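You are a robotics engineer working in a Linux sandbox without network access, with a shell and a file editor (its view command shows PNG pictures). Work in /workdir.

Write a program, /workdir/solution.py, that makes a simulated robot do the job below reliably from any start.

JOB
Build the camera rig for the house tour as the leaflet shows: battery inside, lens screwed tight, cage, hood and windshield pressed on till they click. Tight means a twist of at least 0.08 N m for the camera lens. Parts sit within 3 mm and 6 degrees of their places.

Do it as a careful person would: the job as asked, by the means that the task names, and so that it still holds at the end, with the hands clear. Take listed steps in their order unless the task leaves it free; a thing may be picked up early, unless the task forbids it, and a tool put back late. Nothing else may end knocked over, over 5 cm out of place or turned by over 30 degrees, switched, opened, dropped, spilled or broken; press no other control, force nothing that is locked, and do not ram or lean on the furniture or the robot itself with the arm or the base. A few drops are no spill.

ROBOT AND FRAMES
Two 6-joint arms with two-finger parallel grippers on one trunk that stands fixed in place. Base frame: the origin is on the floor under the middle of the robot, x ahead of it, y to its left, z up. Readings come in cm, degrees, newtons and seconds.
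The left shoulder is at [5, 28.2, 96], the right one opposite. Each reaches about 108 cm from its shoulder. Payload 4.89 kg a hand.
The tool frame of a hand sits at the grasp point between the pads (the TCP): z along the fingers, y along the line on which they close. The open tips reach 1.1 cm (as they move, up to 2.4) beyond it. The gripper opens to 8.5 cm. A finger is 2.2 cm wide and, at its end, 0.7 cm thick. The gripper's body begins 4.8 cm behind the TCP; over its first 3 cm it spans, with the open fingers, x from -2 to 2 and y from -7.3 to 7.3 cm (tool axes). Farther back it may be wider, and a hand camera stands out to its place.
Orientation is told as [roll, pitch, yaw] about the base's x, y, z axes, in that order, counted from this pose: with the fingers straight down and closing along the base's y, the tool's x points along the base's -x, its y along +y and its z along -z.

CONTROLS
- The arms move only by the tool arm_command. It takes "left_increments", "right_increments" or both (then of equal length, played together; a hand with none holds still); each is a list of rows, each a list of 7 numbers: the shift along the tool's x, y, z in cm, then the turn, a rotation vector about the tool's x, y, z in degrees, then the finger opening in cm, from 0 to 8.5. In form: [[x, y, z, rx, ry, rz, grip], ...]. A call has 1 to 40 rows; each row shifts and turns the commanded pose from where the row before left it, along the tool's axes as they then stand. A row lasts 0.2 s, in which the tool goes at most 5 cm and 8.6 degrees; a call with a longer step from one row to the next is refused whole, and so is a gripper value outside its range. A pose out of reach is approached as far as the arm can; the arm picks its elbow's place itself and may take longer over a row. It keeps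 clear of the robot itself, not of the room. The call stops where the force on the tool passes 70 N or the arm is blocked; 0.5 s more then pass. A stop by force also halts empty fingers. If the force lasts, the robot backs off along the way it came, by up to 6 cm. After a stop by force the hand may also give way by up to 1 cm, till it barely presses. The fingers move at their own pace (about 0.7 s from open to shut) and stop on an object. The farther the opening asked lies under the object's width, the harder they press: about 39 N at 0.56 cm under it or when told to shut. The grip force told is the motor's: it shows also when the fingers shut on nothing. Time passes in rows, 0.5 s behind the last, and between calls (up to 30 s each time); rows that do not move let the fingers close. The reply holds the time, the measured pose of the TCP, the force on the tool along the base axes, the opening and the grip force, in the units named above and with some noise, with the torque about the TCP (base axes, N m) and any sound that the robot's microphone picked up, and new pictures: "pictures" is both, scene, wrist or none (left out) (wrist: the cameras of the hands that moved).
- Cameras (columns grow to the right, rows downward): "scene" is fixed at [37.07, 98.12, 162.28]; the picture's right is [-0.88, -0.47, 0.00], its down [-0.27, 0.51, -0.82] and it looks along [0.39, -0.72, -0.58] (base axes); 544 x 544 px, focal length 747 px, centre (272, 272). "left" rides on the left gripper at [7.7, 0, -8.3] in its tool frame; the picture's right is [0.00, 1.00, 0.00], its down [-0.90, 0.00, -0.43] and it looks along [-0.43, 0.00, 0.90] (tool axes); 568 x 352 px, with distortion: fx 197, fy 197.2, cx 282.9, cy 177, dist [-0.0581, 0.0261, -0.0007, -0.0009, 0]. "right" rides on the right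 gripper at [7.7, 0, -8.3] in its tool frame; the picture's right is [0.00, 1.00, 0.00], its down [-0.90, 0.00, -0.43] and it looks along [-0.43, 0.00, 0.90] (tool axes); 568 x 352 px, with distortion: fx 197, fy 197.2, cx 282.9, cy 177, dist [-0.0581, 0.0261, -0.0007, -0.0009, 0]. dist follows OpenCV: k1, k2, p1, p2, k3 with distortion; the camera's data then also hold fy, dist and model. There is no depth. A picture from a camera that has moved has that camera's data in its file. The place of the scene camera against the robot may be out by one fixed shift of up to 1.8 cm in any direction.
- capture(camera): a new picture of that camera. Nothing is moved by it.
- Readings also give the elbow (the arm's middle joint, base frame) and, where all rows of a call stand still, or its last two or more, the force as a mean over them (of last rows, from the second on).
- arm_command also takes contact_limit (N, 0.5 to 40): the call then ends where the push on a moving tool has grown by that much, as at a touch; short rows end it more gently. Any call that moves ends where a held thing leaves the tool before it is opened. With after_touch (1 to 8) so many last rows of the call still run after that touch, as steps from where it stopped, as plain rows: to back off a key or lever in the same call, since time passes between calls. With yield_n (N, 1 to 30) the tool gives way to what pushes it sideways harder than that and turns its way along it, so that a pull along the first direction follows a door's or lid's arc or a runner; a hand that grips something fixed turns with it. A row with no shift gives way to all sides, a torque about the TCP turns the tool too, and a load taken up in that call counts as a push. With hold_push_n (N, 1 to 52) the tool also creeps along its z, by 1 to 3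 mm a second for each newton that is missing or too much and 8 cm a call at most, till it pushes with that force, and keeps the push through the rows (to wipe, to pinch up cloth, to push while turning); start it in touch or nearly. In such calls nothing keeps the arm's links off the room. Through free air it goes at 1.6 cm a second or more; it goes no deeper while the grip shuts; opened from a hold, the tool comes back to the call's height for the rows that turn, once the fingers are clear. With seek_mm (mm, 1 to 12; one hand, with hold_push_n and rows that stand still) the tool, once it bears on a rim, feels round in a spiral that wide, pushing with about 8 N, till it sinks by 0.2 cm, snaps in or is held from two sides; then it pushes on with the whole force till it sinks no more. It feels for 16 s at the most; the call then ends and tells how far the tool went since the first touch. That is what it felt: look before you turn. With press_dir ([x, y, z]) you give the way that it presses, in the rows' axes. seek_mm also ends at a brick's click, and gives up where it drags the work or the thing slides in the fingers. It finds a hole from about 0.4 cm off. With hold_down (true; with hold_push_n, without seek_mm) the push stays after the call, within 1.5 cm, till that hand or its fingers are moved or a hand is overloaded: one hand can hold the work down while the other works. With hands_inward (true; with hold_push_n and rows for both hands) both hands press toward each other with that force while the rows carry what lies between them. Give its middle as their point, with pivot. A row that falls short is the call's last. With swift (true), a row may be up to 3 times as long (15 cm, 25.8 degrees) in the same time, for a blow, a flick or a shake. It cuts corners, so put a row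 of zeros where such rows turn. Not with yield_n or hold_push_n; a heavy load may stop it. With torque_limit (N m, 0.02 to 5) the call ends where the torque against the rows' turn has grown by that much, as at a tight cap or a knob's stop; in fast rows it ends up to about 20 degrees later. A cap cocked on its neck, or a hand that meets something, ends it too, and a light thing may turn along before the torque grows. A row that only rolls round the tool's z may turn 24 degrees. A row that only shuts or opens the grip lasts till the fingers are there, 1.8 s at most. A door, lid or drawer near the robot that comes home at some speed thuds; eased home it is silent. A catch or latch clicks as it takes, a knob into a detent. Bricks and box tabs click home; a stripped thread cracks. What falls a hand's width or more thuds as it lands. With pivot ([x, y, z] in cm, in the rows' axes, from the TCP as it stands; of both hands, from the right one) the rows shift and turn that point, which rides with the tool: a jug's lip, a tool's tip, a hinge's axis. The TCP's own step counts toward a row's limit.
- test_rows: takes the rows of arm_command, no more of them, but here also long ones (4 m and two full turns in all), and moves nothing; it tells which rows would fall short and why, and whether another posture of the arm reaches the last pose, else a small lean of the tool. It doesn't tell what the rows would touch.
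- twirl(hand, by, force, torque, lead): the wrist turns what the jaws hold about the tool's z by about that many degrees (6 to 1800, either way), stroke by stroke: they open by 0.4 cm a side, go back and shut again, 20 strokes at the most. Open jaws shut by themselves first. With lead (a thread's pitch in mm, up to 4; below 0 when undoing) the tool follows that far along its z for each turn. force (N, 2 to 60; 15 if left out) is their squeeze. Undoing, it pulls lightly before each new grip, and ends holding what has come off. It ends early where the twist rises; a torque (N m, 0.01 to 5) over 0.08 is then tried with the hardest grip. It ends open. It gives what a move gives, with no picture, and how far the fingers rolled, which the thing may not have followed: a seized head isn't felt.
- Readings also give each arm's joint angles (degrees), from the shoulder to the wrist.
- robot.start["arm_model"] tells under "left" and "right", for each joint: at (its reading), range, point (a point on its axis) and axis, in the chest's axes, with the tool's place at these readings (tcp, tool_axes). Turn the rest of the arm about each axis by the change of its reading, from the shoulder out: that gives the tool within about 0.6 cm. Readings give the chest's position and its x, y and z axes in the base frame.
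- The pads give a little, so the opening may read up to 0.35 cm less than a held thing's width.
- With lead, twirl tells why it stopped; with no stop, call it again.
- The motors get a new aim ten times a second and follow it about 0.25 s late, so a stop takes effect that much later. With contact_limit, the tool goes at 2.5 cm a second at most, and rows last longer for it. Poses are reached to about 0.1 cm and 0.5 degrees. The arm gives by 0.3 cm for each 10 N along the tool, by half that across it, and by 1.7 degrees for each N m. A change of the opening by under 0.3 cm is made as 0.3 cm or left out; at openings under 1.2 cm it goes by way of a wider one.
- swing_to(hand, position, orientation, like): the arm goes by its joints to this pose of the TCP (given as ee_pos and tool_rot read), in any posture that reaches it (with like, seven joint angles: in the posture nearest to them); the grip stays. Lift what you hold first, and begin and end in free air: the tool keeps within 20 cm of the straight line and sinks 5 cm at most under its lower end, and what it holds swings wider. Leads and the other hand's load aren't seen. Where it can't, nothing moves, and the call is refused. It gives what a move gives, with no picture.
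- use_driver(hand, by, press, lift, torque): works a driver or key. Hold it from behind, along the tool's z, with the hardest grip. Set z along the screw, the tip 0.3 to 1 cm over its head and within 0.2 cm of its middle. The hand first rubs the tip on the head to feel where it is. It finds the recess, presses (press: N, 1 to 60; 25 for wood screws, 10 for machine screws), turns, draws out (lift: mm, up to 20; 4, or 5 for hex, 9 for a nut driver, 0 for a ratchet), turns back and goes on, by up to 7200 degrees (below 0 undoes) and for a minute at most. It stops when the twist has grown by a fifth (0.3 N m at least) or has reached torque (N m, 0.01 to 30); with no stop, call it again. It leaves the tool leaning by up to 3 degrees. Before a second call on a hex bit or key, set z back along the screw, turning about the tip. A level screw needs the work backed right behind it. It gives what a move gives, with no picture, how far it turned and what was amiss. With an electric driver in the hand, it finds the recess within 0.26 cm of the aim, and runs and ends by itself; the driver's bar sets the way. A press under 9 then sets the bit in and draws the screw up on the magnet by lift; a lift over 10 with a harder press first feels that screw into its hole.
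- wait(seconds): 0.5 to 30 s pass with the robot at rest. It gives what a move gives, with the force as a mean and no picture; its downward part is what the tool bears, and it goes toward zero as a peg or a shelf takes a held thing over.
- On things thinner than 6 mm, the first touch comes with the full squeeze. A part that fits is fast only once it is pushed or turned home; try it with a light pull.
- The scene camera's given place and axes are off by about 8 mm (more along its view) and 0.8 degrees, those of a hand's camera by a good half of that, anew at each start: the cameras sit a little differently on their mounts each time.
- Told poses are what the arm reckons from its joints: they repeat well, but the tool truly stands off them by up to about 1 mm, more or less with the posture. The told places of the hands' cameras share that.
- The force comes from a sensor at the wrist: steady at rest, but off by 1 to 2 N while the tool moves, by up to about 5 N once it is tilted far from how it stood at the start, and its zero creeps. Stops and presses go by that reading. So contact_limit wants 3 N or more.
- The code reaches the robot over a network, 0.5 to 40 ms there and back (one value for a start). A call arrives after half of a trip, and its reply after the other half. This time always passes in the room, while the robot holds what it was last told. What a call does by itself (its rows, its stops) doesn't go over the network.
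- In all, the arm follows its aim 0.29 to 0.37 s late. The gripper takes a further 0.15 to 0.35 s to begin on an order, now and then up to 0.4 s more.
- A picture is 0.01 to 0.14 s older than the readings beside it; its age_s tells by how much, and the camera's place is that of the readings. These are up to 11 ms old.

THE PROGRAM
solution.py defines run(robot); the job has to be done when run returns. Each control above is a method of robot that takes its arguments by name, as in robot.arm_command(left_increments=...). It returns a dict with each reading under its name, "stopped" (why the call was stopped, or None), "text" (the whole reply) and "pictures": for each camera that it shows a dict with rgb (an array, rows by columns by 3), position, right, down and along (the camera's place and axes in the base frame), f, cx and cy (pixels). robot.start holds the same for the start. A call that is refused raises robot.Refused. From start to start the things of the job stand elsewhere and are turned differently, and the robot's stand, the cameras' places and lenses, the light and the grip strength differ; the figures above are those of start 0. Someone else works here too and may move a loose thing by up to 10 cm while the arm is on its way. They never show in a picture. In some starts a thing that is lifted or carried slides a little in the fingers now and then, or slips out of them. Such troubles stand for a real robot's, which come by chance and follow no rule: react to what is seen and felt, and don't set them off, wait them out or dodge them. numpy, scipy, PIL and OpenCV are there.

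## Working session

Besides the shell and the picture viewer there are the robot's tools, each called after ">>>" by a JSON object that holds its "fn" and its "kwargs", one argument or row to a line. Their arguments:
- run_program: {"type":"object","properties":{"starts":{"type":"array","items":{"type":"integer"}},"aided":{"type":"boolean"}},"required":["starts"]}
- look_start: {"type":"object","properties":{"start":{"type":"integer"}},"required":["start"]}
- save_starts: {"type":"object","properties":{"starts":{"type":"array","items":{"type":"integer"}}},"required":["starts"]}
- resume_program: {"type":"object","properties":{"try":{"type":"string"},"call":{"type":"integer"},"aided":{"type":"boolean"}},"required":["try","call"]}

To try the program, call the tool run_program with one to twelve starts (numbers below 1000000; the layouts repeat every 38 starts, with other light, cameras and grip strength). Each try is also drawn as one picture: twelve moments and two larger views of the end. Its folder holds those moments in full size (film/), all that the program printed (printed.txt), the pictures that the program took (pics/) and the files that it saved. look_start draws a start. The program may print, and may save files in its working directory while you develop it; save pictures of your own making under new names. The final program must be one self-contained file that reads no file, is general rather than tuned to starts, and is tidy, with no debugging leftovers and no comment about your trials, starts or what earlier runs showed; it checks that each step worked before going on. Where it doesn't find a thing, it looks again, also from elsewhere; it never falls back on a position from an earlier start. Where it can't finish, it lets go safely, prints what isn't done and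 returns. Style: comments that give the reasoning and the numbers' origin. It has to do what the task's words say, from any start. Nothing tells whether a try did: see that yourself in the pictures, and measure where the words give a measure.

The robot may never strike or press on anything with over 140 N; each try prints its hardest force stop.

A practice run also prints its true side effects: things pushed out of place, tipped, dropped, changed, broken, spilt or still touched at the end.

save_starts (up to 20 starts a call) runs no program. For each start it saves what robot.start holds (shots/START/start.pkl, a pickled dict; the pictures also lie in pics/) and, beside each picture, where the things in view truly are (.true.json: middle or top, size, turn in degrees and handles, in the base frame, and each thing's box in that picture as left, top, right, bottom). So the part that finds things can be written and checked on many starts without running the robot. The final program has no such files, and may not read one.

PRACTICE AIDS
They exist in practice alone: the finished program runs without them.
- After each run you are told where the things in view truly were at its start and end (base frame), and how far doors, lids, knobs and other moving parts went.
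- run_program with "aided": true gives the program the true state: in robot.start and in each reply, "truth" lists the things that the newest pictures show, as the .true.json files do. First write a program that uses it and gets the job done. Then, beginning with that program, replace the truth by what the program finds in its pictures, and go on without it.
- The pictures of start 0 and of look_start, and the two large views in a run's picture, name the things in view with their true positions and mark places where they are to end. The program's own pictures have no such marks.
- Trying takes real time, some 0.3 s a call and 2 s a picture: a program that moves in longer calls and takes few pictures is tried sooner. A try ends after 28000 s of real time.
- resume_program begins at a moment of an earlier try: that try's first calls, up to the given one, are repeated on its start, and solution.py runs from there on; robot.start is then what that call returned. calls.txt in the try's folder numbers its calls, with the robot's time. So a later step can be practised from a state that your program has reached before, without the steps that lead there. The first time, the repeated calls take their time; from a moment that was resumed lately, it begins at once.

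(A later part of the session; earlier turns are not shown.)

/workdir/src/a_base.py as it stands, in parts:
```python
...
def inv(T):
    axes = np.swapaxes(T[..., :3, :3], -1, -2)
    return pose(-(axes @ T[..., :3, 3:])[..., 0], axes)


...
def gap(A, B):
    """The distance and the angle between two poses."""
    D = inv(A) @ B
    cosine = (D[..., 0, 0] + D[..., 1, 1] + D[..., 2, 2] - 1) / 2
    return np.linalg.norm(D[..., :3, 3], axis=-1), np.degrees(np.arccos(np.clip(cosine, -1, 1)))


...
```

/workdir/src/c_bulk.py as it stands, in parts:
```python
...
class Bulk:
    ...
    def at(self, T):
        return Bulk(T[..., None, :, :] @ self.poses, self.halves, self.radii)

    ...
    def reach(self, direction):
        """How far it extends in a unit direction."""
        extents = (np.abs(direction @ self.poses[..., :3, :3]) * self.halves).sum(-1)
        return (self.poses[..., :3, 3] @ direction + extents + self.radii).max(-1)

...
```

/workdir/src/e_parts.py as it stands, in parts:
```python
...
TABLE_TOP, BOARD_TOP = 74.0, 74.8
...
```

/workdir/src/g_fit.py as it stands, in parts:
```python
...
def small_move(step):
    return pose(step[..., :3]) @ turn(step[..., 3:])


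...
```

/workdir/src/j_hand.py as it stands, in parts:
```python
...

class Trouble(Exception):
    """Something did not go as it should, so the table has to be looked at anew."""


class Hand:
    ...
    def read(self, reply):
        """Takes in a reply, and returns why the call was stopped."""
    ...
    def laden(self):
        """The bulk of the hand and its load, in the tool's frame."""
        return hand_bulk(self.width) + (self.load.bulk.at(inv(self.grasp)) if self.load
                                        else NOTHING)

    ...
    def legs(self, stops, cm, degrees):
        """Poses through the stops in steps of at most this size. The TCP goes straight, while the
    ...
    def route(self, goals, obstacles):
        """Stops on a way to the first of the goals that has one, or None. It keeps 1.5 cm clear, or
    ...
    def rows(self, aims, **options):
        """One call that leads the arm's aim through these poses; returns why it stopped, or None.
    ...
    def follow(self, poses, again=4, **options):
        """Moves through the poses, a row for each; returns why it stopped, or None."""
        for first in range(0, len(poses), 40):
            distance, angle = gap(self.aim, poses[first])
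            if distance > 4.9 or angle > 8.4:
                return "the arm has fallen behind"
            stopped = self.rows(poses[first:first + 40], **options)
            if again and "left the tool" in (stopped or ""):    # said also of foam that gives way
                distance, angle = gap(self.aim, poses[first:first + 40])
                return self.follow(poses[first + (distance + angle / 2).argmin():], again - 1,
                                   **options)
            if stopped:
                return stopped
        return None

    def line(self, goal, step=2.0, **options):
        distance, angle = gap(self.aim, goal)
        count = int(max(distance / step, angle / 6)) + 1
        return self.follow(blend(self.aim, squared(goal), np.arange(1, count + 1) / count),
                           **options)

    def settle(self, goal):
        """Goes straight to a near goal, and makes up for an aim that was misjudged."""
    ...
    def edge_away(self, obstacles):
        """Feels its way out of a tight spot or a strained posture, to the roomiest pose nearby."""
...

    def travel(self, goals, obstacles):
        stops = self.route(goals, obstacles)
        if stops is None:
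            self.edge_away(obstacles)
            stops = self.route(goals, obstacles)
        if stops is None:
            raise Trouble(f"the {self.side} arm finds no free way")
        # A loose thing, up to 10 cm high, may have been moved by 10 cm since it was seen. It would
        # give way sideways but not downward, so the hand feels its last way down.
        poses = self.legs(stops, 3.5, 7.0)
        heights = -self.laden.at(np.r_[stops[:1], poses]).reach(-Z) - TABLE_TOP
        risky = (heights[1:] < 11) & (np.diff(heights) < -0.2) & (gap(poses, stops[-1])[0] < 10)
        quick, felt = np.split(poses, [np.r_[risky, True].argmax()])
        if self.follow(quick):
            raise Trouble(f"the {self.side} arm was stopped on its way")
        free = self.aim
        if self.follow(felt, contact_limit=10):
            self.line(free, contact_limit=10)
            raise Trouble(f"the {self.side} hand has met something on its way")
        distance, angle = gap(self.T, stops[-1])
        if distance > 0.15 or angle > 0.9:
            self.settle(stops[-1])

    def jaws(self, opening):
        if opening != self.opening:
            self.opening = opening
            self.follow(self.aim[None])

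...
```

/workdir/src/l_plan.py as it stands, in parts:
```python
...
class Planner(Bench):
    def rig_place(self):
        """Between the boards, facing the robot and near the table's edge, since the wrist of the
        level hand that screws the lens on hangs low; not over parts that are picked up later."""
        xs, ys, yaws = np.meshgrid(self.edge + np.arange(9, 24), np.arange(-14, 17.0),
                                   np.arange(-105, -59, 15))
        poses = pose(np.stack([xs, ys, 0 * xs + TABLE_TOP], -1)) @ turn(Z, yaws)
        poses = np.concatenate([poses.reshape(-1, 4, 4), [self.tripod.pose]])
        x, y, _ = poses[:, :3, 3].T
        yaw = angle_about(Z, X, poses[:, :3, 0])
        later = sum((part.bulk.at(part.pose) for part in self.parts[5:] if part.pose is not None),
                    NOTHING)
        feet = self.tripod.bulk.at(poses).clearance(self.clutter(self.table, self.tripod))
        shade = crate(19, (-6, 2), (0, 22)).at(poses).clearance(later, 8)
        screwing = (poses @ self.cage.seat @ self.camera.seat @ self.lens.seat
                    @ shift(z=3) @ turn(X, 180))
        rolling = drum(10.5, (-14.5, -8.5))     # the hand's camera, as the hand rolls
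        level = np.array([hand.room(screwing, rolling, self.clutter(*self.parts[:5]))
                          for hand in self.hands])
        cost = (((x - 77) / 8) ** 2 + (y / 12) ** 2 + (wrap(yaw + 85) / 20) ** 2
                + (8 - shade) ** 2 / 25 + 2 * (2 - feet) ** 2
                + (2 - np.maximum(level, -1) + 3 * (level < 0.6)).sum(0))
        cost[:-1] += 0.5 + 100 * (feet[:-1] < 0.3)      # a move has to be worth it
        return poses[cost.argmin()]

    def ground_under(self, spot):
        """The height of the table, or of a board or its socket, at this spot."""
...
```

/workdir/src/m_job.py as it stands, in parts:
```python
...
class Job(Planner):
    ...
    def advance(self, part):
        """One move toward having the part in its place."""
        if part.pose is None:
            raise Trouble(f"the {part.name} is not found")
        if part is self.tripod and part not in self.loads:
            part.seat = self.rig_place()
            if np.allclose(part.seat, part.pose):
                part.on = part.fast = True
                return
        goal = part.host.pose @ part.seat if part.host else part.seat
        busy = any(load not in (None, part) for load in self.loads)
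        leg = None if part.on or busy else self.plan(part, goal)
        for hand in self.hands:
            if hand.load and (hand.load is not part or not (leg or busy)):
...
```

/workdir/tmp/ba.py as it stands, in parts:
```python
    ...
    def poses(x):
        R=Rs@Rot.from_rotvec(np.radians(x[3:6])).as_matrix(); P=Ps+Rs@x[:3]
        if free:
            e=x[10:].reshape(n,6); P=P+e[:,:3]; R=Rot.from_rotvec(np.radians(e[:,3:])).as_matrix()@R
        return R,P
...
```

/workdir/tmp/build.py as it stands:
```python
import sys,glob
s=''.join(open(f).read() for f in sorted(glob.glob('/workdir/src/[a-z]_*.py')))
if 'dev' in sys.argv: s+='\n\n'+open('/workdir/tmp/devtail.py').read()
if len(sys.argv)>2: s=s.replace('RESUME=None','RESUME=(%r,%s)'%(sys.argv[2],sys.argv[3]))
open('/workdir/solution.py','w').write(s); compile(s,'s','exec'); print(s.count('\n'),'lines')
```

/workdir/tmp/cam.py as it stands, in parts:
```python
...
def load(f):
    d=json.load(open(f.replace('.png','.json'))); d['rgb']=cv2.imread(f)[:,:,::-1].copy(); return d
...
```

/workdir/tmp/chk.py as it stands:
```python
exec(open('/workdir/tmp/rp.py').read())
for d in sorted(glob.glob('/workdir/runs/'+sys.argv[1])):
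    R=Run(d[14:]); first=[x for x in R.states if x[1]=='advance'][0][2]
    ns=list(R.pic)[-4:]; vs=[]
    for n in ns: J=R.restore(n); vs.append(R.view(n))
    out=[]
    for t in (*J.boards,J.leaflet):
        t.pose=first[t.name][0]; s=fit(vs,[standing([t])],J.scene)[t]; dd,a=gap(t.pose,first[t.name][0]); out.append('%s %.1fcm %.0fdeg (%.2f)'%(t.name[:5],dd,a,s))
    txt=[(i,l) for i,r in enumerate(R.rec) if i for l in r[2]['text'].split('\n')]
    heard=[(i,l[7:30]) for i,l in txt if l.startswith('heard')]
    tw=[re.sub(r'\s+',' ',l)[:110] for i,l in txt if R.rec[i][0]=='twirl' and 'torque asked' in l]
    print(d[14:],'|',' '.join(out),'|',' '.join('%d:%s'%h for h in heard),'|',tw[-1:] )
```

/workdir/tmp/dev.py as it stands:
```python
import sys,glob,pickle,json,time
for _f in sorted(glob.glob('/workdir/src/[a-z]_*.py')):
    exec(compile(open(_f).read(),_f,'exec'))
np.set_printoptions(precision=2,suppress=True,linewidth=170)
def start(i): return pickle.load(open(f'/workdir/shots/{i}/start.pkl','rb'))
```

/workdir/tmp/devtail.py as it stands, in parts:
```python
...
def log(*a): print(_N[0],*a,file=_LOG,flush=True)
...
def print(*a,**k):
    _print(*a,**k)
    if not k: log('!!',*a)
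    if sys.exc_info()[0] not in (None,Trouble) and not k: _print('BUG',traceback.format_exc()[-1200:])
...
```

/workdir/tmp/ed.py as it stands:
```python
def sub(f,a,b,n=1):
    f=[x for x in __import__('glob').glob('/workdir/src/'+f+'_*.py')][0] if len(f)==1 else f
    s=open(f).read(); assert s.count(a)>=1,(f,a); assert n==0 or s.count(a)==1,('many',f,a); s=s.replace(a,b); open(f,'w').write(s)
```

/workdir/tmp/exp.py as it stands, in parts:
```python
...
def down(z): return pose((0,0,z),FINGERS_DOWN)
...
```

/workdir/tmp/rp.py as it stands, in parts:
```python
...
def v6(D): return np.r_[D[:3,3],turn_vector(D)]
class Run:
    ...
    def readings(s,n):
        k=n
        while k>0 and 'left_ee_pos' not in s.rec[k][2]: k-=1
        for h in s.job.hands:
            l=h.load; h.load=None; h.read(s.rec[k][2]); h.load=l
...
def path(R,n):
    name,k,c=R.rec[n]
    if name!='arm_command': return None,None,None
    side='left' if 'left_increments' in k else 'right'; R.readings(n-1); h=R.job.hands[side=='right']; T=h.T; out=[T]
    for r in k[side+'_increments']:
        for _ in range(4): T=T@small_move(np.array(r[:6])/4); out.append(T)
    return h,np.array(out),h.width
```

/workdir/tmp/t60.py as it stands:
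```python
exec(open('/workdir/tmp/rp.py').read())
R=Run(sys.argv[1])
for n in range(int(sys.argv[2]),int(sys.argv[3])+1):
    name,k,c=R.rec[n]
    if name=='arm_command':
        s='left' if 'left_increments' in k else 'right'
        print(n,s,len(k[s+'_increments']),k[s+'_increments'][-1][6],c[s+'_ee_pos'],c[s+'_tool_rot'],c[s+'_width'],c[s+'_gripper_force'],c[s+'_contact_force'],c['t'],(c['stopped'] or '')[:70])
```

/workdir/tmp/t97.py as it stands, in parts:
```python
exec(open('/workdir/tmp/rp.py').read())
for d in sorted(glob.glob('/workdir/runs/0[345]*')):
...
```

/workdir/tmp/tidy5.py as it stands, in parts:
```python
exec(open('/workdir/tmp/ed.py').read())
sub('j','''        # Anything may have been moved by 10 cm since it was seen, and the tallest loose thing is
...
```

```bash
cd /workdir; cat > tmp/tidy6.py <<'EOF'
exec(open('/workdir/tmp/ed.py').read())
sub('l','''        return poses[cost.argmin()]

    def ground_under''','''        return poses[cost[:-1].argmin() if self.tripod in self.loads else cost.argmin()]

    def ground_under''')
sub('m','''        if part is self.tripod and part not in self.loads:
''','''        if part is self.tripod:
''')
EOF
python tmp/tidy6.py; n=$(grep -n "plan windshield" runs/059_start141/log.txt | head -1 | cut -d: -f1); tail -n +$n runs/059_start141/log.txt | grep -v SEATED | cut -c1-190 | head -60
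```

```text
325 plan windshield right w3.4 lean 15 final 706s
332  confirm [ 0.08 -0.02  0.08  0.05  0.15  0.  ] 0.79
337  closed windshield 1.73
338    > arm_command r {'contact_limit': 15} [0.6, 0.1, -0.8] ['stopped in row 2 (right hand): the held thing left the tool; the commanded pose is now the measured one']
339    > arm_command r {'contact_limit': 15} [0.1, 0.2, -0.5] ['stopped in row 3 (right hand): the held thing left the tool; the commanded pose is now the measured one']
340 !! Looking again, since the windshield has slipped out of the right hand.
382 find windshield 0.85 [ 98.39 -25.44  75.66] [0.06 1.   0.02]
382 plan windshield right w3.4 lean 17 ('rest', array([ 81.1 , -24.09,  76.49]), array([0., 1., 0.])) 797s
386  confirm [-0.1   0.02  0.05  0.14 -0.13 -2.83] 0.74
390    > arm_command r {} [0.6, 0.3, 0.0] ['stopped in row 1 (right hand): the held thing left the tool; the commanded pose is now the measured one']
391  closed windshield 2.4
392 plan windshield right held ('rest', array([ 84.9 , -27.91,  76.49]), array([0., 1., 0.])) 821s
395  load [ 0.05 -0.81  0.82 -4.37 -0.23  0.01] 0.65
400 plan windshield right w3.4 lean 30 final 846s
404 !! Looking again, since the windshield seems no longer to be where it was.
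454 find windshield 0.76 [ 84.13 -26.26  76.35] [ 0.1   0.99 -0.01]
454 plan windshield right w3.4 lean 17 final 936s
460  confirm [-0.08 -0.01  0.04 -0.26 -0.9   2.08] 0.84
466 !! Looking again, since the fingers did not close on the windshield as they should.
511 plan windshield right w3.4 lean 16 final 1037s
515  confirm [-0.14  0.03  0.07 -0.73  0.1  -1.5 ] 0.88
519  closed windshield 2.4
520 plan windshield right held final 1055s
524  load [ 0.05  0.08 -0.11  0.5   0.09  0.07] 0.91 host [-0.02 -0.05 -0.07  0.02 -0.03  0.06] 0.85 rel [-0.04  0.06  6.91  0.97  0.06  0.  ]
528  load [-0.01 -0.03 -0.03 -0.23 -0.   -0.09] 0.81 host [-0.   -0.01 -0.04  0.   -0.    0.04] 0.83 rel [-0.04  0.04  4.21 -0.3   0.24 -0.  ]
530    > arm_command r {'contact_limit': 3} [-0.1, -0.4, -0.1] ['stopped in row 11 (right hand']
530   at [ 0.06  0.02  3.6   0.19  0.15 -0.  ]
532   at [0.03 0.04 3.48 0.09 0.15 0.  ]
534   at [ 0.04  0.    2.58  0.08  0.12 -0.  ]
549    > arm_command l {'contact_limit': 9.0} [0.6, -0.3, 1.8] ['heard: snap', 'stopped in row 22 (left hand']
566 !! Done.
566 !! calls 566 1154s cpu 223s 503 MB
```

```bash
cd /workdir; python tmp/t60.py 059_start141 333 340 | cut -c1-170; python tmp/t60.py 059_start141 457 468 | cut -c1-170;  python tmp/t60.py 059_start141 514 521 | cut -c1-170; python tmp/build.py dev
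```

```text
333 right 1 4.779999999999999 [92.74, -22.47, 83.53] [0.1, -15.1, 8.1] 4.83 0.0 [0.0, 0.0, 0.1] 921.0 
334 right 1 4.779999999999999 [92.85, -22.39, 83.4] [0.1, -15.1, 8.1] 4.83 0.1 [0.4, 0.1, -0.3] 921.9 
335 right 10 4.779999999999999 [94.09, -22.2, 78.69] [0.1, -15.1, 8.1] 4.83 0.1 [0.2, 0.0, 0.1] 924.5 
336 right 3 4.779999999999999 [94.29, -22.22, 78.07] [0.1, -15.1, 8.1] 4.83 0.1 [0.4, 0.1, 0.3] 925.8 
337 right 1 2.3 [94.27, -22.16, 78.12] [-0.4, -14.9, 8.2] 1.73 16.7 [0.3, -0.1, -0.1] 927.4 
338 right 5 2.3 [94.24, -22.18, 78.87] [-0.4, -15.0, 8.2] 2.43 10.9 [0.6, 0.1, -0.8] 928.1 stopped in row 2 (right hand): the held thing left the tool; the comma
339 right 5 2.3 [94.28, -22.13, 79.85] [-0.1, -15.1, 8.1] 2.35 0.0 [0.1, 0.2, -0.5] 929.2 stopped in row 3 (right hand): the held thing left the tool; the comma
340 right 5 2.3 [94.24, -22.12, 84.92] [-0.1, -15.1, 8.1] 2.35 0.0 [0.5, 0.0, -0.6] 931.8 
457 right 8 4.779999999999999 [83.13, -23.99, 84.95] [6.2, 15.7, 137.1] 4.83 0.1 [-0.1, -0.1, 0.3] 1196.0 
458 right 1 4.779999999999999 [83.13, -23.99, 84.95] [6.2, 15.7, 137.1] 4.83 0.0 [-0.3, 0.0, 0.5] 1196.8 
459 right 1 4.779999999999999 [83.13, -24.07, 84.73] [6.2, 15.7, 137.6] 4.83 0.1 [0.2, -0.1, 0.4] 1197.7 
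461 right 1 4.779999999999999 [83.42, -24.32, 83.39] [6.0, 15.0, 136.5] 4.83 0.1 [-0.2, -0.2, 0.0] 1198.9 
462 right 10 4.779999999999999 [83.93, -25.59, 78.64] [6.0, 15.0, 136.5] 4.83 0.0 [0.0, 0.0, 0.2] 1201.6 
463 right 4 4.779999999999999 [84.01, -25.67, 78.04] [6.0, 15.0, 136.5] 4.83 0.0 [-0.6, -0.2, 0.0] 1203.0 
464 right 1 2.3 [84.04, -25.68, 78.08] [6.1, 15.0, 136.5] 2.27 0.2 [0.1, 0.1, 0.0] 1205.0 
465 right 1 4.779999999999999 [84.03, -25.68, 78.04] [5.8, 15.4, 136.5] 4.81 0.0 [-0.7, -0.4, 0.5] 1206.2 
466 right 7 4.779999999999999 [83.19, -23.95, 84.74] [5.9, 15.4, 136.5] 4.81 0.0 [0.0, 0.1, -0.3] 1209.6 
467 right 21 4.779999999999999 [52.09, -52.07, 103.98] [0.2, 0.1, 0.2] 4.81 0.0 [0.1, 0.1, 0.0] 1214.5 
468 left 7 8.5 [66.68, 41.95, 98.36] [-6.9, -28.1, -2.5] 8.53 0.2 [0.6, 0.7, -0.9] 1216.6 
514 right 8 4.779999999999999 [82.29, -24.87, 84.83] [-4.4, 15.8, 133.5] 4.81 0.1 [-0.5, -0.2, -0.6] 1320.0 
516 right 1 4.779999999999999 [82.82, -25.03, 83.48] [-4.5, 15.1, 133.5] 4.81 0.1 [-0.6, -0.1, 0.2] 1321.2 
517 right 10 4.779999999999999 [83.9, -25.72, 78.7] [-4.5, 15.1, 133.5] 4.81 0.1 [0.0, 0.0, 0.5] 1323.9 
518 right 4 4.779999999999999 [84.1, -25.75, 78.18] [-4.5, 15.1, 133.5] 4.81 0.0 [-0.4, -0.3, 0.1] 1325.3 
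519 right 1 2.3 [84.09, -25.73, 78.23] [-4.5, 15.1, 133.5] 2.4 3.8 [-0.6, 0.5, 0.0] 1327.5 
520 right 5 2.3 [84.08, -25.83, 81.2] [-4.5, 15.1, 133.5] 2.4 3.0 [0.0, -0.2, -0.6] 1329.4 
521 right 40 2.3 [75.17, 7.09, 100.58] [-1.4, -74.4, -12.5] 2.4 2.5 [-0.1, -0.8, -1.2] 1339.6 
2683 lines
```

>>> {"fn": "run_program", "kwargs": {
  "starts": [9,144,145,146,147,148]
}}

```text
start 9: the program ran to its end; ended at 1303 s after 551 calls; force stops 0; side effects: none; picture: runs/060_start9/film.png
truly, at the start (base frame, cm): tripod grip middle [81.3, -3.5, 79.0], turned 175.0 degrees; battery pack middle [80.1, 19.1, 77.9], turned 49.0 degrees; video camera middle [86.1, 24.0, 76.6], turned 106.0 degrees; video light middle [77.9, -22.5, 78.0], turned 33.0 degrees; light filter middle [71.1, -39.6, 77.4], turned -89.0 degrees; microphone middle [65.7, -28.5, 78.8], turned 114.0 degrees; camera cage middle [85.3, 39.0, 77.4], turned -107.0 degrees; camera lens middle [90.2, -44.2, 76.0], turned 178.0 degrees; lens hood middle [87.4, -21.0, 75.8], turned 7.0 degrees; foam windshield middle [94.7, -25.3, 76.9], turned 172.0 degrees; parts board middle [78.1, -31.9, 75.2], turned -89.0 degrees; parts board middle [81.5, 27.8, 75.0], turned -80.0 degrees
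truly, at the end (base frame, cm): tripod grip middle [78.6, -0.2, 79.0], turned -90.0 degrees; video camera middle [76.2, -0.2, 89.0], turned -89.0 degrees; video light middle [76.3, -7.1, 89.4], turned -90.0 degrees; light filter middle [75.3, -7.1, 91.4], turned -90.0 degrees; microphone middle [76.4, 6.5, 90.3], turned -96.0 degrees; camera cage middle [76.5, -0.2, 85.4], turned -90.0 degrees; camera lens middle [73.4, -0.2, 89.6], turned -90.0 degrees; lens hood middle [71.5, -0.2, 89.6], turned -89.0 degrees; foam windshield middle [76.4, 6.5, 93.3], turned -108.0 degrees; parts board middle [78.1, -31.9, 75.2], turned -89.0 degrees
Looking again, since the tripod seems no longer to be where it was.
Looking again, since the camera has slipped out of the left hand.
Looking again, since the camera has slipped out of the left hand.
Looking again, since the windshield does not sit as it should.
Done.
calls 551 1191s cpu 228s 642 MB

start 144: the program ran to its end; ended at 1095 s after 441 calls; force stops 0; side effects: none; picture: runs/060_start144/film.png
truly, at the start (base frame, cm): tripod grip middle [79.5, 6.9, 79.0], turned -113.0 degrees; battery pack middle [79.4, 32.1, 77.9], turned -172.0 degrees; video camera middle [83.4, 49.0, 76.4], turned 92.0 degrees; video light middle [101.2, -17.6, 77.2], turned 9.0 degrees; light filter middle [76.8, -28.4, 77.4], turned -85.0 degrees; microphone middle [89.7, -38.3, 75.1], turned -178.0 degrees; camera cage middle [94.1, 27.4, 77.4], turned 178.0 degrees; camera lens middle [71.1, -24.1, 76.3], turned 24.0 degrees; lens hood middle [93.6, -32.5, 75.5], turned 76.0 degrees; foam windshield middle [81.0, -8.8, 77.6], turned -9.0 degrees; parts board middle [83.3, -20.4, 75.2], turned -85.0 degrees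; parts board middle [87.8, 35.9, 75.0], turned -88.0 degrees
truly, at the end (base frame, cm): tripod grip middle [81.7, 3.0, 79.0], turned -90.0 degrees; video camera middle [79.4, 3.0, 89.0], turned -90.0 degrees; video light middle [79.3, -4.0, 89.4], turned -90.0 degrees; light filter middle [78.3, -4.0, 91.4], turned -90.0 degrees; microphone middle [79.7, 9.6, 90.3], turned -53.0 degrees; camera cage middle [79.6, 3.0, 85.4], turned -90.0 degrees; camera lens middle [76.5, 3.0, 89.6], turned 90.0 degrees; lens hood middle [74.6, 3.0, 89.6], turned -90.0 degrees; foam windshield middle [79.7, 9.6, 93.3], turned -100.0 degrees
Looking again, since the left hand has met something on its way.
Looking again, since the filter seems no longer to be where it was.
Done.
calls 441 1009s cpu 177s 571 MB

start 145: the program ran to its end; ended at 1096 s after 438 calls; force stops 0; side effects: none; picture: runs/060_start145/film.png
truly, at the start (base frame, cm): tripod grip middle [79.4, 5.9, 79.0], turned -175.0 degrees; battery pack middle [82.1, 16.7, 75.2], turned -23.0 degrees; video camera middle [94.3, 27.0, 76.3], turned 96.0 degrees; video light middle [96.4, -26.6, 75.4], turned -13.0 degrees; light filter middle [73.9, -33.0, 77.4], turned -90.0 degrees; microphone middle [80.9, -42.2, 75.1], turned -5.0 degrees; camera cage middle [87.8, 40.3, 77.4], turned 152.0 degrees; camera lens middle [65.4, -14.0, 75.5], turned 9.0 degrees; lens hood middle [80.2, -18.1, 75.8], turned 39.0 degrees; foam windshield middle [91.7, -34.7, 77.6], turned 11.0 degrees; parts board middle [81.0, -25.5, 75.2], turned -90.0 degrees; parts board middle [79.6, 31.9, 75.0], turned -88.0 degrees
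truly, at the end (base frame, cm): tripod grip middle [78.8, 0.0, 79.0], turned -90.0 degrees; video camera middle [76.5, 0.1, 89.0], turned -90.0 degrees; video light middle [76.5, -6.8, 89.4], turned -90.0 degrees; light filter middle [75.5, -6.9, 91.4], turned -91.0 degrees; microphone middle [76.7, 6.7, 90.3], turned 8.0 degrees; camera cage middle [76.7, 0.0, 85.4], turned -90.0 degrees; camera lens middle [73.6, 0.1, 89.6], turned 90.0 degrees; lens hood middle [71.7, 0.1, 89.6], turned 90.0 degrees; foam windshield middle [76.7, 6.7, 93.3], turned -126.0 degrees
Looking again, since the lens seems no longer to be where it was.
Done.
calls 438 1024s cpu 220s 523 MB

start 146: the program ran to its end; ended at 975 s after 421 calls; force stops 0; side effects: none; picture: runs/060_start146/film.png
truly, at the start (base frame, cm): tripod grip middle [77.9, 0.8, 79.0], turned 172.0 degrees; battery pack middle [81.7, 19.8, 77.9], turned -75.0 degrees; video camera middle [65.5, 36.5, 75.8], turned -14.0 degrees; video light middle [66.8, -42.6, 77.2], turned -95.0 degrees; light filter middle [73.9, -38.0, 77.4], turned -90.0 degrees; microphone middle [78.5, -47.3, 75.1], turned -2.0 degrees; camera cage middle [90.4, 37.1, 77.4], turned 94.0 degrees; camera lens middle [95.3, -35.7, 75.5], turned -57.0 degrees; lens hood middle [65.7, -20.0, 75.0], turned -83.0 degrees; foam windshield middle [65.5, -26.9, 76.9], turned 163.0 degrees; parts board middle [81.0, -30.5, 75.2], turned -90.0 degrees
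truly, at the end (base frame, cm): tripod grip middle [78.7, 0.1, 79.0], turned -89.0 degrees; video camera middle [76.4, 0.1, 89.0], turned -90.0 degrees; video light middle [76.4, -6.8, 89.4], turned -90.0 degrees; light filter middle [75.5, -6.8, 91.4], turned -90.0 degrees; microphone middle [76.6, 6.7, 90.3], turned 24.0 degrees; camera cage middle [76.6, 0.0, 85.4], turned -90.0 degrees; camera lens middle [73.5, 0.1, 89.6], turned 91.0 degrees; lens hood middle [71.6, 0.0, 89.6], turned 90.0 degrees; foam windshield middle [76.6, 6.7, 93.3], turned -96.0 degrees
Looking again, since the filter seems no longer to be where it was.
Done.
calls 421 992s cpu 177s 532 MB

start 147: the program ran to its end; ended at 968 s after 397 calls; force stops 0; side effects: none; picture: runs/060_start147/film.png
truly, at the start (base frame, cm): tripod grip middle [73.2, -0.3, 79.0], turned -103.0 degrees; battery pack middle [68.3, 26.5, 77.9], turned -140.0 degrees; video camera middle [75.8, 44.0, 76.3], turned 93.0 degrees; video light middle [91.4, -16.3, 78.0], turned -123.0 degrees; light filter middle [75.8, -34.8, 77.4], turned -86.0 degrees; microphone middle [65.5, -20.1, 78.0], turned -179.0 degrees; camera cage middle [89.6, 36.0, 77.4], turned 128.0 degrees; camera lens middle [82.2, -15.9, 76.3], turned 121.0 degrees; lens hood middle [69.5, -37.8, 75.5], turned 116.0 degrees; foam windshield middle [71.9, -20.8, 77.6], turned 145.0 degrees; parts board middle [80.5, 30.3, 75.0], turned -89.0 degrees; parts board middle [82.3, -26.7, 75.2], turned -86.0 degrees
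truly, at the end (base frame, cm): tripod grip middle [78.7, 0.2, 79.0], turned -90.0 degrees; video camera middle [76.4, 0.3, 89.0], turned -90.0 degrees; video light middle [76.4, -6.7, 89.4], turned -90.0 degrees; light filter middle [75.4, -6.7, 91.4], turned -89.0 degrees; microphone middle [76.6, 6.9, 90.3], turned -28.0 degrees; camera cage middle [76.6, 0.2, 85.4], turned -90.0 degrees; camera lens middle [73.6, 0.3, 89.6], turned -90.0 degrees; lens hood middle [71.6, 0.3, 89.6], turned 90.0 degrees; foam windshield middle [76.6, 6.9, 93.3], turned 79.0 degrees
Looking again, since the camera seems no longer to be where it was.
Done.
calls 397 970s cpu 168s 493 MB

start 148: the program ran to its end; ended at 1048 s after 419 calls; force stops 0; side effects: none; picture: runs/060_start148/film.png
truly, at the start (base frame, cm): tripod grip middle [81.0, 9.0, 79.0], turned 38.0 degrees; battery pack middle [71.2, 43.0, 77.9], turned 67.0 degrees; video camera middle [72.3, 24.7, 75.8], turned 1.0 degrees; video light middle [86.5, -33.0, 78.0], turned 107.0 degrees; light filter middle [72.0, -29.9, 77.4], turned -94.0 degrees; microphone middle [96.0, -25.1, 78.0], turned -89.0 degrees; camera cage middle [91.5, 48.1, 77.4], turned -40.0 degrees; camera lens middle [70.1, -12.0, 76.3], turned 84.0 degrees; lens hood middle [75.5, -19.8, 75.8], turned -176.0 degrees; foam windshield middle [96.2, -20.5, 75.7], turned -91.0 degrees; parts board middle [83.5, 41.1, 75.0], turned -82.0 degrees; parts board middle [79.6, -22.9, 75.2], turned -94.0 degrees
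truly, at the end (base frame, cm): tripod grip middle [78.9, 0.1, 79.0], turned -89.0 degrees; video camera middle [76.6, 0.1, 89.0], turned -89.0 degrees; video light middle [76.8, -6.8, 89.4], turned -89.0 degrees; light filter middle [75.9, -6.8, 91.4], turned 91.0 degrees; microphone middle [76.7, 6.8, 90.3], turned -49.0 degrees; camera cage middle [76.8, 0.1, 85.4], turned -89.0 degrees; camera lens middle [73.8, 0.0, 89.6], turned 91.0 degrees; lens hood middle [71.9, 0.0, 89.6], turned 91.0 degrees; foam windshield middle [76.7, 6.8, 93.3], turned -102.0 degrees; parts board middle [83.5, 41.1, 75.0], turned -82.0 degrees
Looking again, since the battery and the tripod are not seen clearly.
Done.
calls 419 1041s cpu 182s 485 MB
```

```bash
cd /workdir; python tmp/chk.py '060*' | cut -c1-220; grep -B6 -A6 "met something" runs/060_start144/log.txt | cut -c1-200; for r in 060_start9 058_start140; do grep -B14 -A14 "windshield does not sit" runs/$r/log.txt | grep -v " SEATED [cblfm]" | cut -c1-190; echo; done; grep -B5 -A3 "camera has slipped" runs/060_start9/log.txt | cut -c1-190
```

```text
060_start144 | left  0.1cm 0deg (0.91) right 0.1cm 0deg (0.88) leafl 0.1cm 0deg (0.97) | 99:snap 206:snap 426:snap | ['stopped: the twist at the wrist rose to the torque asked for']
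060_start145 | left  0.1cm 0deg (0.93) right 0.1cm 0deg (0.91) leafl 0.1cm 0deg (0.97) | 96:snap 246:snap 419:snap | ['stopped: the twist at the wrist rose to the torque asked for']
060_start146 | left  0.1cm 0deg (0.90) right 0.1cm 0deg (0.90) leafl 0.1cm 0deg (0.96) | 103:snap 203:snap 404:snap | ['stopped: the twist at the wrist rose to the torque asked for']
060_start147 | left  0.1cm 0deg (0.95) right 0.1cm 0deg (0.89) leafl 0.1cm 0deg (0.97) | 97:snap 247:snap 380:snap | ['stopped: the twist at the wrist rose to the torque asked for']
060_start148 | left  0.1cm 0deg (0.92) right 0.1cm 0deg (0.89) leafl 0.1cm 0deg (0.97) | 162:snap 259:snap 402:snap | ['stopped: the twist at the wrist rose to the torque asked for']
060_start9 | left  0.1cm 0deg (0.92) right 0.1cm 0deg (0.87) leafl 0.0cm 0deg (0.97) | 133:snap 347:snap 534:snap | ['stopped: the twist at the wrist rose to the torque asked for']
212  SEATED hood
212 plan light right w2.9 lean 15 final 599s
219  confirm [ 0.05 -0.02  0.01  0.12 -0.08  0.41] 0.85
223  closed light 2.89
224 plan light right held final 618s
227    > arm_command l {} [-1.3, 0.7, -0.3] ["left hand out of reach, approached as far as the arm can: row 27 (row 27: the arm would meet the robot's body; short by 0.5 cm and 1.0 degrees)"]
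229 !! Looking again, since the left hand has met something on its way.
251  SEATED battery
251  SEATED cage
251  SEATED camera [ 0.01  0.02 -0.06  0.13  0.1   0.15] 0.82 g1.3 [ 0.04  0.07 -0.09  0.96  0.12  0.7 ] 0.81 g1.3
251  SEATED lens
251  SEATED hood
251 plan light right held ('rest', array([ 74.23, -46.87,  74.  ]), array([0., 0., 1.])) 685s
436   at [ 0.01 -0.08 -0.08 -0.44  0.01  0.  ]
440 plan windshield right w3.4 lean 16 final 1011s
447  confirm [-0.11  0.   -0.04  0.04 -0.12  2.75] 0.68
452  closed windshield 2.37
453 plan windshield right held final 1026s
461  load [-0.12 -0.05  0.1  -2.11 13.15 -0.19] 0.89 host [ 0.01  0.07 -0.06 -0.01 -0.01  0.01] 0.78 rel [-0.03 -0.02  7.05 -2.01 13.02  0.  ]
464  load [ 0.14  0.09  0.04  2.31 -6.93  0.19] 0.74 host [-0.01  0.04 -0.06 -0.   -0.02  0.  ] 0.72 rel [ 0.05  0.03  4.37  2.28 -6.8  -0.  ]
466    > arm_command r {'contact_limit': 3} [-1.4, -0.9, -1.3] ['stopped in row 10 (right hand']
466   at [-0.05 -0.02  3.68  0.05 -0.23 -0.  ]
468   at [-0.04  0.    3.61  0.05 -0.23 -0.  ]
470   at [-0.06 -0.01  2.68  0.05 -0.23 -0.  ]
472  SEATED windshield [-0.04 -0.01 -0.01  0.03  0.02  0.  ] 0.31 g-0.0 [-0.17 -0.04  2.68 -1.24 -1.19 -0.  ] 0.62 g1.6
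476  UNSEATED windshield [-0.04 -0.01  0.01  0.02 -0.01  0.  ] 0.37 g-0.2 [-0.01 -0.02  2.71 -0.24 -8.37 -0.  ] 0.80 g1.6
476 !! Looking again, since the windshield does not sit as it should.
525  SEATED hood
525  SEATED windshield [-0.02  0.03  0.    0.   -0.02  0.  ] 0.30 g-0.5 [-0.09 -0.03  2.73 -1.53 -3.08  0.  ] 0.65 g1.7
534    > arm_command r {'contact_limit': 9.0} [-0.7, 0.0, 0.0] ['heard: snap', 'stopped in row 25 (right hand']

286   at [ 0.02  0.09 -0.07 -0.1  -0.03  0.  ]
290 plan windshield right w3.4 lean 15 final 687s
297  confirm [-0.09  0.06  0.02 -0.39  0.24  0.08] 0.71
302  closed windshield 2.31
303 plan windshield right held final 702s
309  load [ 0.06  0.02  0.11  0.38 -3.79 -0.26] 0.68 host [ 0.02 -0.01 -0.06 -0.01 -0.   -0.05] 0.78 rel [ 0.08  0.02  7.1   0.39 -3.95 -0.  ]
312  load [-0.04  0.01 -0.07 -0.92  3.38 -0.13] 0.77 host [ 0.02  0.01 -0.04 -0.    0.   -0.07] 0.74 rel [-0.1  -0.01  4.31 -1.16  3.39 -0.  ]
314    > arm_command r {'contact_limit': 3} [-0.2, -0.1, 1.4] ['stopped in row 10 (right hand']
314   at [-0.04  0.07  3.59 -0.01  0.18 -0.  ]
316   at [-0.04  0.05  3.52 -0.08  0.05  0.  ]
318   at [-0.05  0.02  2.51 -0.08  0.05  0.  ]
320  SEATED windshield [ 0.01  0.02  0.01 -0.   -0.02 -0.  ] 0.23 g-0.1 [-0.09 -0.02  2.79  0.58 -2.68 -0.  ] 0.67 g1.5
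324  UNSEATED windshield [-0.03  0.03  0.01  0.01 -0.01  0.  ] 0.33 g-0.2 [ 0.05  0.05  2.8   2.39 -7.99 -0.  ] 0.80 g1.2
324 !! Looking again, since the windshield does not sit as it should.
369  SEATED hood
369  SEATED windshield [-0.03  0.03 -0.   -0.02 -0.02 -0.  ] 0.26 g-0.5 [ 0.01  0.03  2.83  0.88 -5.75  0.  ] 0.76 g1.7
377    > arm_command l {'contact_limit': 9.0} [1.1, -0.8, 1.2] ['heard: snap', 'stopped in row 27 (left hand']

137 plan camera left w5.6 lean 30 final 404s
142  confirm [ 0.11  0.17 -0.    0.1   0.03 -0.03] 0.86
146  closed camera 5.59
147 plan camera left held final 424s
148    > arm_command l {} [-1.0, -2.1, -1.4] ['stopped in row 4 (left hand): the held thing left the tool; the commanded pose is now the measured one']
149 !! Looking again, since the camera has slipped out of the left hand.
193  SEATED battery
193  SEATED cage
193  UNSEATED camera [-0.04  0.   -0.03 -0.04  0.01  0.01] 0.25 g-2.4 [-0.2   0.71  0.03 -3.39  1.05  1.07] 0.23 g-2.3
--
193 plan camera left w5.6 lean 30 final 500s
198  confirm [ 0.12  0.03 -0.01  0.1   0.03 -0.24] 0.88
202  closed camera 5.59
203 plan camera left held final 523s
204    > arm_command l {} [-0.5, -2.2, -1.5] ['stopped in row 4 (left hand): the held thing left the tool; the commanded pose is now the measured one']
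205 !! Looking again, since the camera has slipped out of the left hand.
254  SEATED battery
254  SEATED cage
254  UNSEATED camera [ 0.   -0.   -0.06 -0.01  0.    0.01] 0.23 g-2.4 [-0.11  0.84 -0.06 -1.32  1.99 -0.69] 0.22 g-2.4
```

```bash
cd /workdir; python tmp/t60.py 060_start144 224 232 | cut -c1-230; python - <<'EOF'
import pickle
f=open('runs/060_start144/rec.pkl','rb'); rec=[]
while True:
    try: rec.append(pickle.load(f))
    except EOFError: break
for n in (227,228,229): print(n,{k:v for k,v in rec[n][1].items() if 'incr' not in k},rec[n][2]['stopped'],[l for l in rec[n][2]['text'].split('\n') if not l.startswith(('left_','right_','chest'))], rec[n][2]['left_joint angles'])
EOF
python tmp/t60.py 060_start9 143 150 | cut -c1-200; python tmp/t60.py 060_start9 199 206 | cut -c1-200; grep -A8 "^254 plan" runs/060_start9/log.txt | cut -c1-200; grep "find camera" runs/060_start9/log.txt
```

```text
224 right 5 0.0 [98.89, -18.06, 81.78] [-0.3, -15.4, 9.2] 2.89 40.7 [-0.6, -0.3, -1.8] 597.5 
225 right 23 0.0 [79.18, -1.47, 95.67] [0.1, -15.0, -90.1] 2.89 40.9 [-0.5, -0.8, -1.6] 603.0 
226 left 1 8.5 [51.96, 51.99, 104.0] [-0.3, 0.0, 0.2] 8.5 0.0 [0.0, 0.3, 0.3] 604.3 
227 left 34 8.5 [65.27, 3.92, 94.29] [-0.5, 57.4, -140.0] 8.5 0.1 [-1.3, 0.7, -0.3] 611.0 
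228 left 1 8.5 [65.29, 3.96, 94.27] [-0.4, 57.4, -139.9] 8.5 0.0 [-1.3, 0.6, -0.2] 612.0 
229 right 1 0.0 [79.19, -1.49, 95.64] [0.0, -15.0, -90.0] 2.89 41.1 [-0.4, -0.8, -1.2] 612.9 
230 right 22 0.0 [71.98, -50.07, 90.86] [0.2, -14.8, -90.1] 2.89 40.8 [-0.5, -0.8, -1.2] 618.1 
231 right 2 0.0 [71.99, -50.06, 87.89] [0.2, -14.8, -90.1] 2.89 40.4 [-0.6, -0.9, -0.9] 620.1 
232 left 21 8.5 [68.99, 42.67, 97.89] [-1.8, -26.8, -19.6] 8.5 0.1 [-1.1, -0.2, -0.9] 625.1 
227 {} None ['t: 611.0', "left hand out of reach, approached as far as the arm can: row 27 (row 27: the arm would meet the robot's body; short by 0.5 cm and 1.0 degrees)", "left joints allow a turn about the tool's z of: [60.0, -280.0]"] [38.1, 38.3, 0.0, 91.1, 146.4, 145.7, -110.6]
228 {'contact_limit': 10} None ['t: 612.0', "left joints allow a turn about the tool's z of: [60.0, -280.0]"] [38.1, 38.4, 0.0, 91.2, 146.7, 145.7, -110.7]
229 {'contact_limit': 12} None ['t: 612.9', "right joints allow a turn about the tool's z of: [60.0, -290.0]"] [38.1, 38.3, 0.0, 91.2, 146.6, 145.7, -110.7]
143 left 1 7.0 [80.82, 22.43, 82.72] [-0.3, 30.2, -163.9] 6.99 0.1 [-1.1, -2.1, -0.9] 328.6 
144 left 10 7.0 [83.18, 23.11, 78.48] [-0.3, 30.2, -163.9] 6.99 0.0 [-0.8, -2.1, -0.9] 331.3 
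145 left 3 7.0 [83.46, 23.26, 77.96] [-0.3, 30.2, -163.9] 6.99 0.0 [-1.4, -2.1, -0.6] 332.6 
146 left 1 0.0 [83.46, 23.25, 77.99] [-0.1, 30.0, -163.8] 5.59 39.8 [-0.7, -1.7, 1.7] 334.8 
147 left 5 0.0 [83.45, 23.27, 80.91] [-0.1, 29.9, -163.8] 5.59 39.1 [-0.6, -1.6, -3.2] 336.6 
148 left 37 0.0 [83.43, 23.21, 92.17] [-0.1, 30.2, -163.8] 1.55 2.0 [-1.0, -2.1, -1.4] 338.3 stopped in row 4 (left hand): the held thing left the tool; the comman
149 left 5 0.0 [83.4, 23.2, 97.11] [-0.1, 30.1, -163.8] 0.0 23.7 [-0.6, -1.9, -1.4] 341.0 
150 left 1 8.5 [83.4, 23.2, 97.11] [-0.1, 30.1, -163.8] 8.51 0.0 [-0.9, -2.3, -1.0] 342.9 
199 left 1 7.0 [78.52, 22.0, 82.67] [-0.3, 29.5, -165.2] 7.03 0.0 [-0.5, -2.4, -0.9] 450.1 
200 left 10 7.0 [80.84, 22.61, 78.43] [-0.2, 29.5, -165.2] 7.03 0.1 [-0.5, -1.7, -0.7] 452.8 
201 left 3 7.0 [81.14, 22.71, 77.9] [-0.3, 29.5, -165.2] 7.03 0.1 [-0.6, -1.7, -0.7] 454.1 
202 left 1 0.0 [81.15, 22.69, 77.92] [-0.2, 29.5, -165.2] 5.59 39.4 [-0.6, -2.1, -0.7] 456.4 
203 left 5 0.0 [81.14, 22.71, 80.83] [-0.2, 29.4, -165.2] 5.59 39.7 [-0.4, -2.0, -3.0] 458.3 
204 left 37 0.0 [81.2, 22.68, 91.12] [0.1, 29.5, -165.1] 0.81 2.2 [-0.5, -2.2, -1.5] 459.8 stopped in row 4 (left hand): the held thing left the tool; the comman
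205 left 5 0.0 [81.16, 22.68, 96.1] [0.1, 29.5, -165.1] 0.0 29.5 [-0.5, -2.2, -1.4] 462.5 
206 left 1 8.5 [81.16, 22.67, 96.11] [0.2, 29.5, -165.1] 8.51 0.0 [-0.5, -1.9, -1.5] 464.2 
254 plan camera left w5.6 lean 30 final 597s
259  confirm [ 0.04  0.14  0.01  0.01 -0.02 -0.15] 0.9
264  closed camera 5.59
265 plan camera left held final 616s
270  load [ 0.09 -0.25  0.08 -0.5  -0.38 -0.45] 0.76 host [ 0.    0.01  0.04 -0.02  0.01  0.1 ] 0.82 rel [ 0.06  3.82  0.15 -0.5  -0.83 -0.65]
274  load [ 0.03  0.01 -0.01 -0.06 -0.28 -0.14] 0.79 host [0.01 0.01 0.05 0.   0.01 0.1 ] 0.82 rel [-0.03  1.61 -0.02 -0.1  -0.08 -0.18]
276   at [ 0.01  0.04 -0.03  0.2  -0.17 -0.14]
280  SEATED camera [ 0.01  0.04 -0.03  0.02 -0.1   0.04] 0.79 g0.6 [ 0.03  0.07 -0.05  0.32 -0.34  0.16] 0.80 g0.7
280 plan lens right w3.3 lean 21 final 648s
30 find camera 0.81 [86.07 23.97 76.6 ] [0.   0.01 1.  ]
193 find camera 0.81 [83.62 23.22 76.63] [0.   0.01 1.  ]
254 find camera 0.82 [83.74 23.47 76.58] [-0.    0.01  1.  ]
```

```bash
cd /workdir; cat > tmp/t98.py <<'EOF'
exec(open('/workdir/tmp/rp.py').read())
R=Run('060_start144')
h,P,w=path(R,227); rows=R.rec[227][1]['left_increments']
R.readings(226); T=h.T
for r in rows: T=T@small_move(np.array(r[:6]))
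R.readings(227); print(v6(inv(T)@h.T), np.round(rows[-3:],2)); print(np.round(R.rec[228][1]['left_increments'],3))
import re,collections
c=collections.Counter()
for f in glob.glob('/workdir/runs/05[1-9]*/log.txt')+glob.glob('/workdir/runs/06*/log.txt'):
    for l in open(f):
        if 'out of reach' in l: print(f[14:28],l[:40],re.sub(r'.*as far as the arm can: ','',l)[:170].strip())
EOF
python tmp/t98.py
```

```text
[  1.33 -12.68  -1.61   5.52 -12.5  -22.32] [[-0.22  2.09 -0.24 -0.76  2.42  3.86  8.5 ]
 [ 0.    0.    0.    0.    0.    0.    8.5 ]
 [-1.39  1.56  2.62 -0.   -0.02  1.38  8.5 ]]
[[ 0.   0.   0.   0.  -0.   0.   8.5]]
060_start144/l 227    > arm_command l {} [-1.3, 0.7, -0 row 27 (row 27: the arm would meet the robot's body; short by 0.5 cm and 1.0 degrees)"]
```

```bash
cd /workdir; cat > tmp/tidy7.py <<'EOF'
exec(open('/workdir/tmp/ed.py').read())
s=open('/workdir/src/j_hand.py').read()
a=s.index('    def travel(self, goals, obstacles):'); b=s.index('    def jaws(self, opening):')
s=s[:a]+'''    def try_to_reach(self, goals, obstacles):
        """Tells whether it got there: the robot ends a call where the arm would meet itself."""
        stops = self.route(goals, obstacles)
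        if stops is None:
            return False
        # A loose thing, up to 10 cm high, may have been moved by 10 cm since it was seen. It would
        # give way sideways but not downward, so the hand feels its last way down.
        poses = self.legs(stops, 3.5, 7.0)
        heights = -self.laden.at(np.r_[stops[:1], poses]).reach(-Z) - TABLE_TOP
        risky = (heights[1:] < 11) & (np.diff(heights) < -0.2) & (gap(poses, stops[-1])[0] < 10)
        quick, felt = np.split(poses, [np.r_[risky, True].argmax()])
        if self.follow(quick) not in (None, BEHIND):
            raise Trouble(f"the {self.side} arm was stopped on its way")
        free = self.aim
        if self.follow(felt, contact_limit=10) not in (None, BEHIND):
            self.line(free, contact_limit=10)
            raise Trouble(f"the {self.side} hand has met something on its way")
        distance, angle = gap(self.T, stops[-1])
        if distance > 4 or angle > 8:
            return False
        if distance > 0.15 or angle > 0.9:
            self.settle(stops[-1])
        return True

    def travel(self, goals, obstacles):
        if not self.try_to_reach(goals, obstacles):
            self.edge_away(obstacles)
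            if not self.try_to_reach(goals, obstacles):
                raise Trouble(f"the {self.side} arm finds no free way")

'''+s[b:]
open('/workdir/src/j_hand.py','w').write(s)
sub('j','''return "the arm has fallen behind"''','''return BEHIND''')
sub('j','''class Trouble(Exception):''','''BEHIND = "the arm is more than a row short of where it should be"


class Trouble(Exception):''')
EOF
python tmp/tidy7.py; awk 'length>100 {print FILENAME": "FNR": "$0}' src/*.py; sed -n 1,16p src/j_hand.py
python tmp/build.py dev 060_start144 224
```

```text
# ----------------------------------------------------------------------------------------------
# One arm with its gripper and camera
# ----------------------------------------------------------------------------------------------

BEHIND = "the arm is more than a row short of where it should be"


class Trouble(Exception):
    """Something did not go as it should, so the table has to be looked at anew."""


class Hand:
    def __init__(self, robot, side):
        self.robot, self.side = robot, side
2693 lines
```

>>> {"fn": "resume_program", "kwargs": {
  "try": "060_start144",
  "call": 224
}}

```text
start 144: the program ran to its end; ended at 1118 s after 221 calls; force stops 0; side effects: none; picture: runs/061_start144/film.png
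truly, at the start (base frame, cm): tripod grip middle [79.5, 6.9, 79.0], turned -113.0 degrees; battery pack middle [79.4, 32.1, 77.9], turned -172.0 degrees; video camera middle [83.4, 49.0, 76.4], turned 92.0 degrees; video light middle [101.2, -17.6, 77.2], turned 9.0 degrees; light filter middle [76.8, -28.4, 77.4], turned -85.0 degrees; microphone middle [89.7, -38.3, 75.1], turned -178.0 degrees; camera cage middle [94.1, 27.4, 77.4], turned 178.0 degrees; camera lens middle [71.1, -24.1, 76.3], turned 24.0 degrees; lens hood middle [93.6, -32.5, 75.5], turned 76.0 degrees; foam windshield middle [81.0, -8.8, 77.6], turned -9.0 degrees; parts board middle [83.3, -20.4, 75.2], turned -85.0 degrees; parts board middle [87.8, 35.9, 75.0], turned -88.0 degrees
truly, at the end (base frame, cm): tripod grip middle [81.7, 3.0, 79.0], turned -90.0 degrees; video camera middle [79.4, 3.0, 89.0], turned -90.0 degrees; video light middle [79.3, -3.9, 89.4], turned -90.0 degrees; light filter middle [78.4, -3.9, 91.4], turned 90.0 degrees; microphone middle [79.7, 9.7, 90.3], turned -54.0 degrees; camera cage middle [79.6, 3.0, 85.4], turned -90.0 degrees; camera lens middle [76.5, 3.0, 89.6], turned 90.0 degrees; lens hood middle [74.6, 3.0, 89.6], turned -90.0 degrees; foam windshield middle [79.7, 9.7, 93.3], turned -102.0 degrees
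Looking again, since the filter seems no longer to be where it was.
Done.
calls 221 798s cpu 111s 444 MB
```

```bash
cd /workdir; head -12 runs/061_start144/log.txt | cut -c1-200; python tmp/build.py dev; grep -n "^RESUME" solution.py; rm -rf /tmp/src_bak4; cp -r src /tmp/src_bak4; df -h /workdir | tail -1
```

```text
28  SEATED battery
28  SEATED cage
28  SEATED camera [ 0.02  0.02 -0.06  0.14 -0.01  0.15] 0.83 g1.3 [ 0.04  0.06 -0.09  0.92  0.    0.74] 0.81 g1.3
28  SEATED lens
28  SEATED hood
28 plan light right held ('rest', array([ 74.23, -46.87,  74.  ]), array([0., 0., 1.])) 430s
31  load [ 0.05 -0.   -0.    0.   -0.03  0.  ] 0.80
33    > arm_command r {'contact_limit': 3.5} [0.1, -0.6, 0.2] ['stopped in row 11 (right hand']
36 plan light right w2.2 lean 0 final 455s
39  confirm [-0.08 -0.03  0.06  0.1   0.03  0.12] 0.82
43  closed light 2.15
44 plan light right held final 462s
2693 lines
2604:RESUME=None
/dev/vda        252G  6.1G   76G   8% /
```

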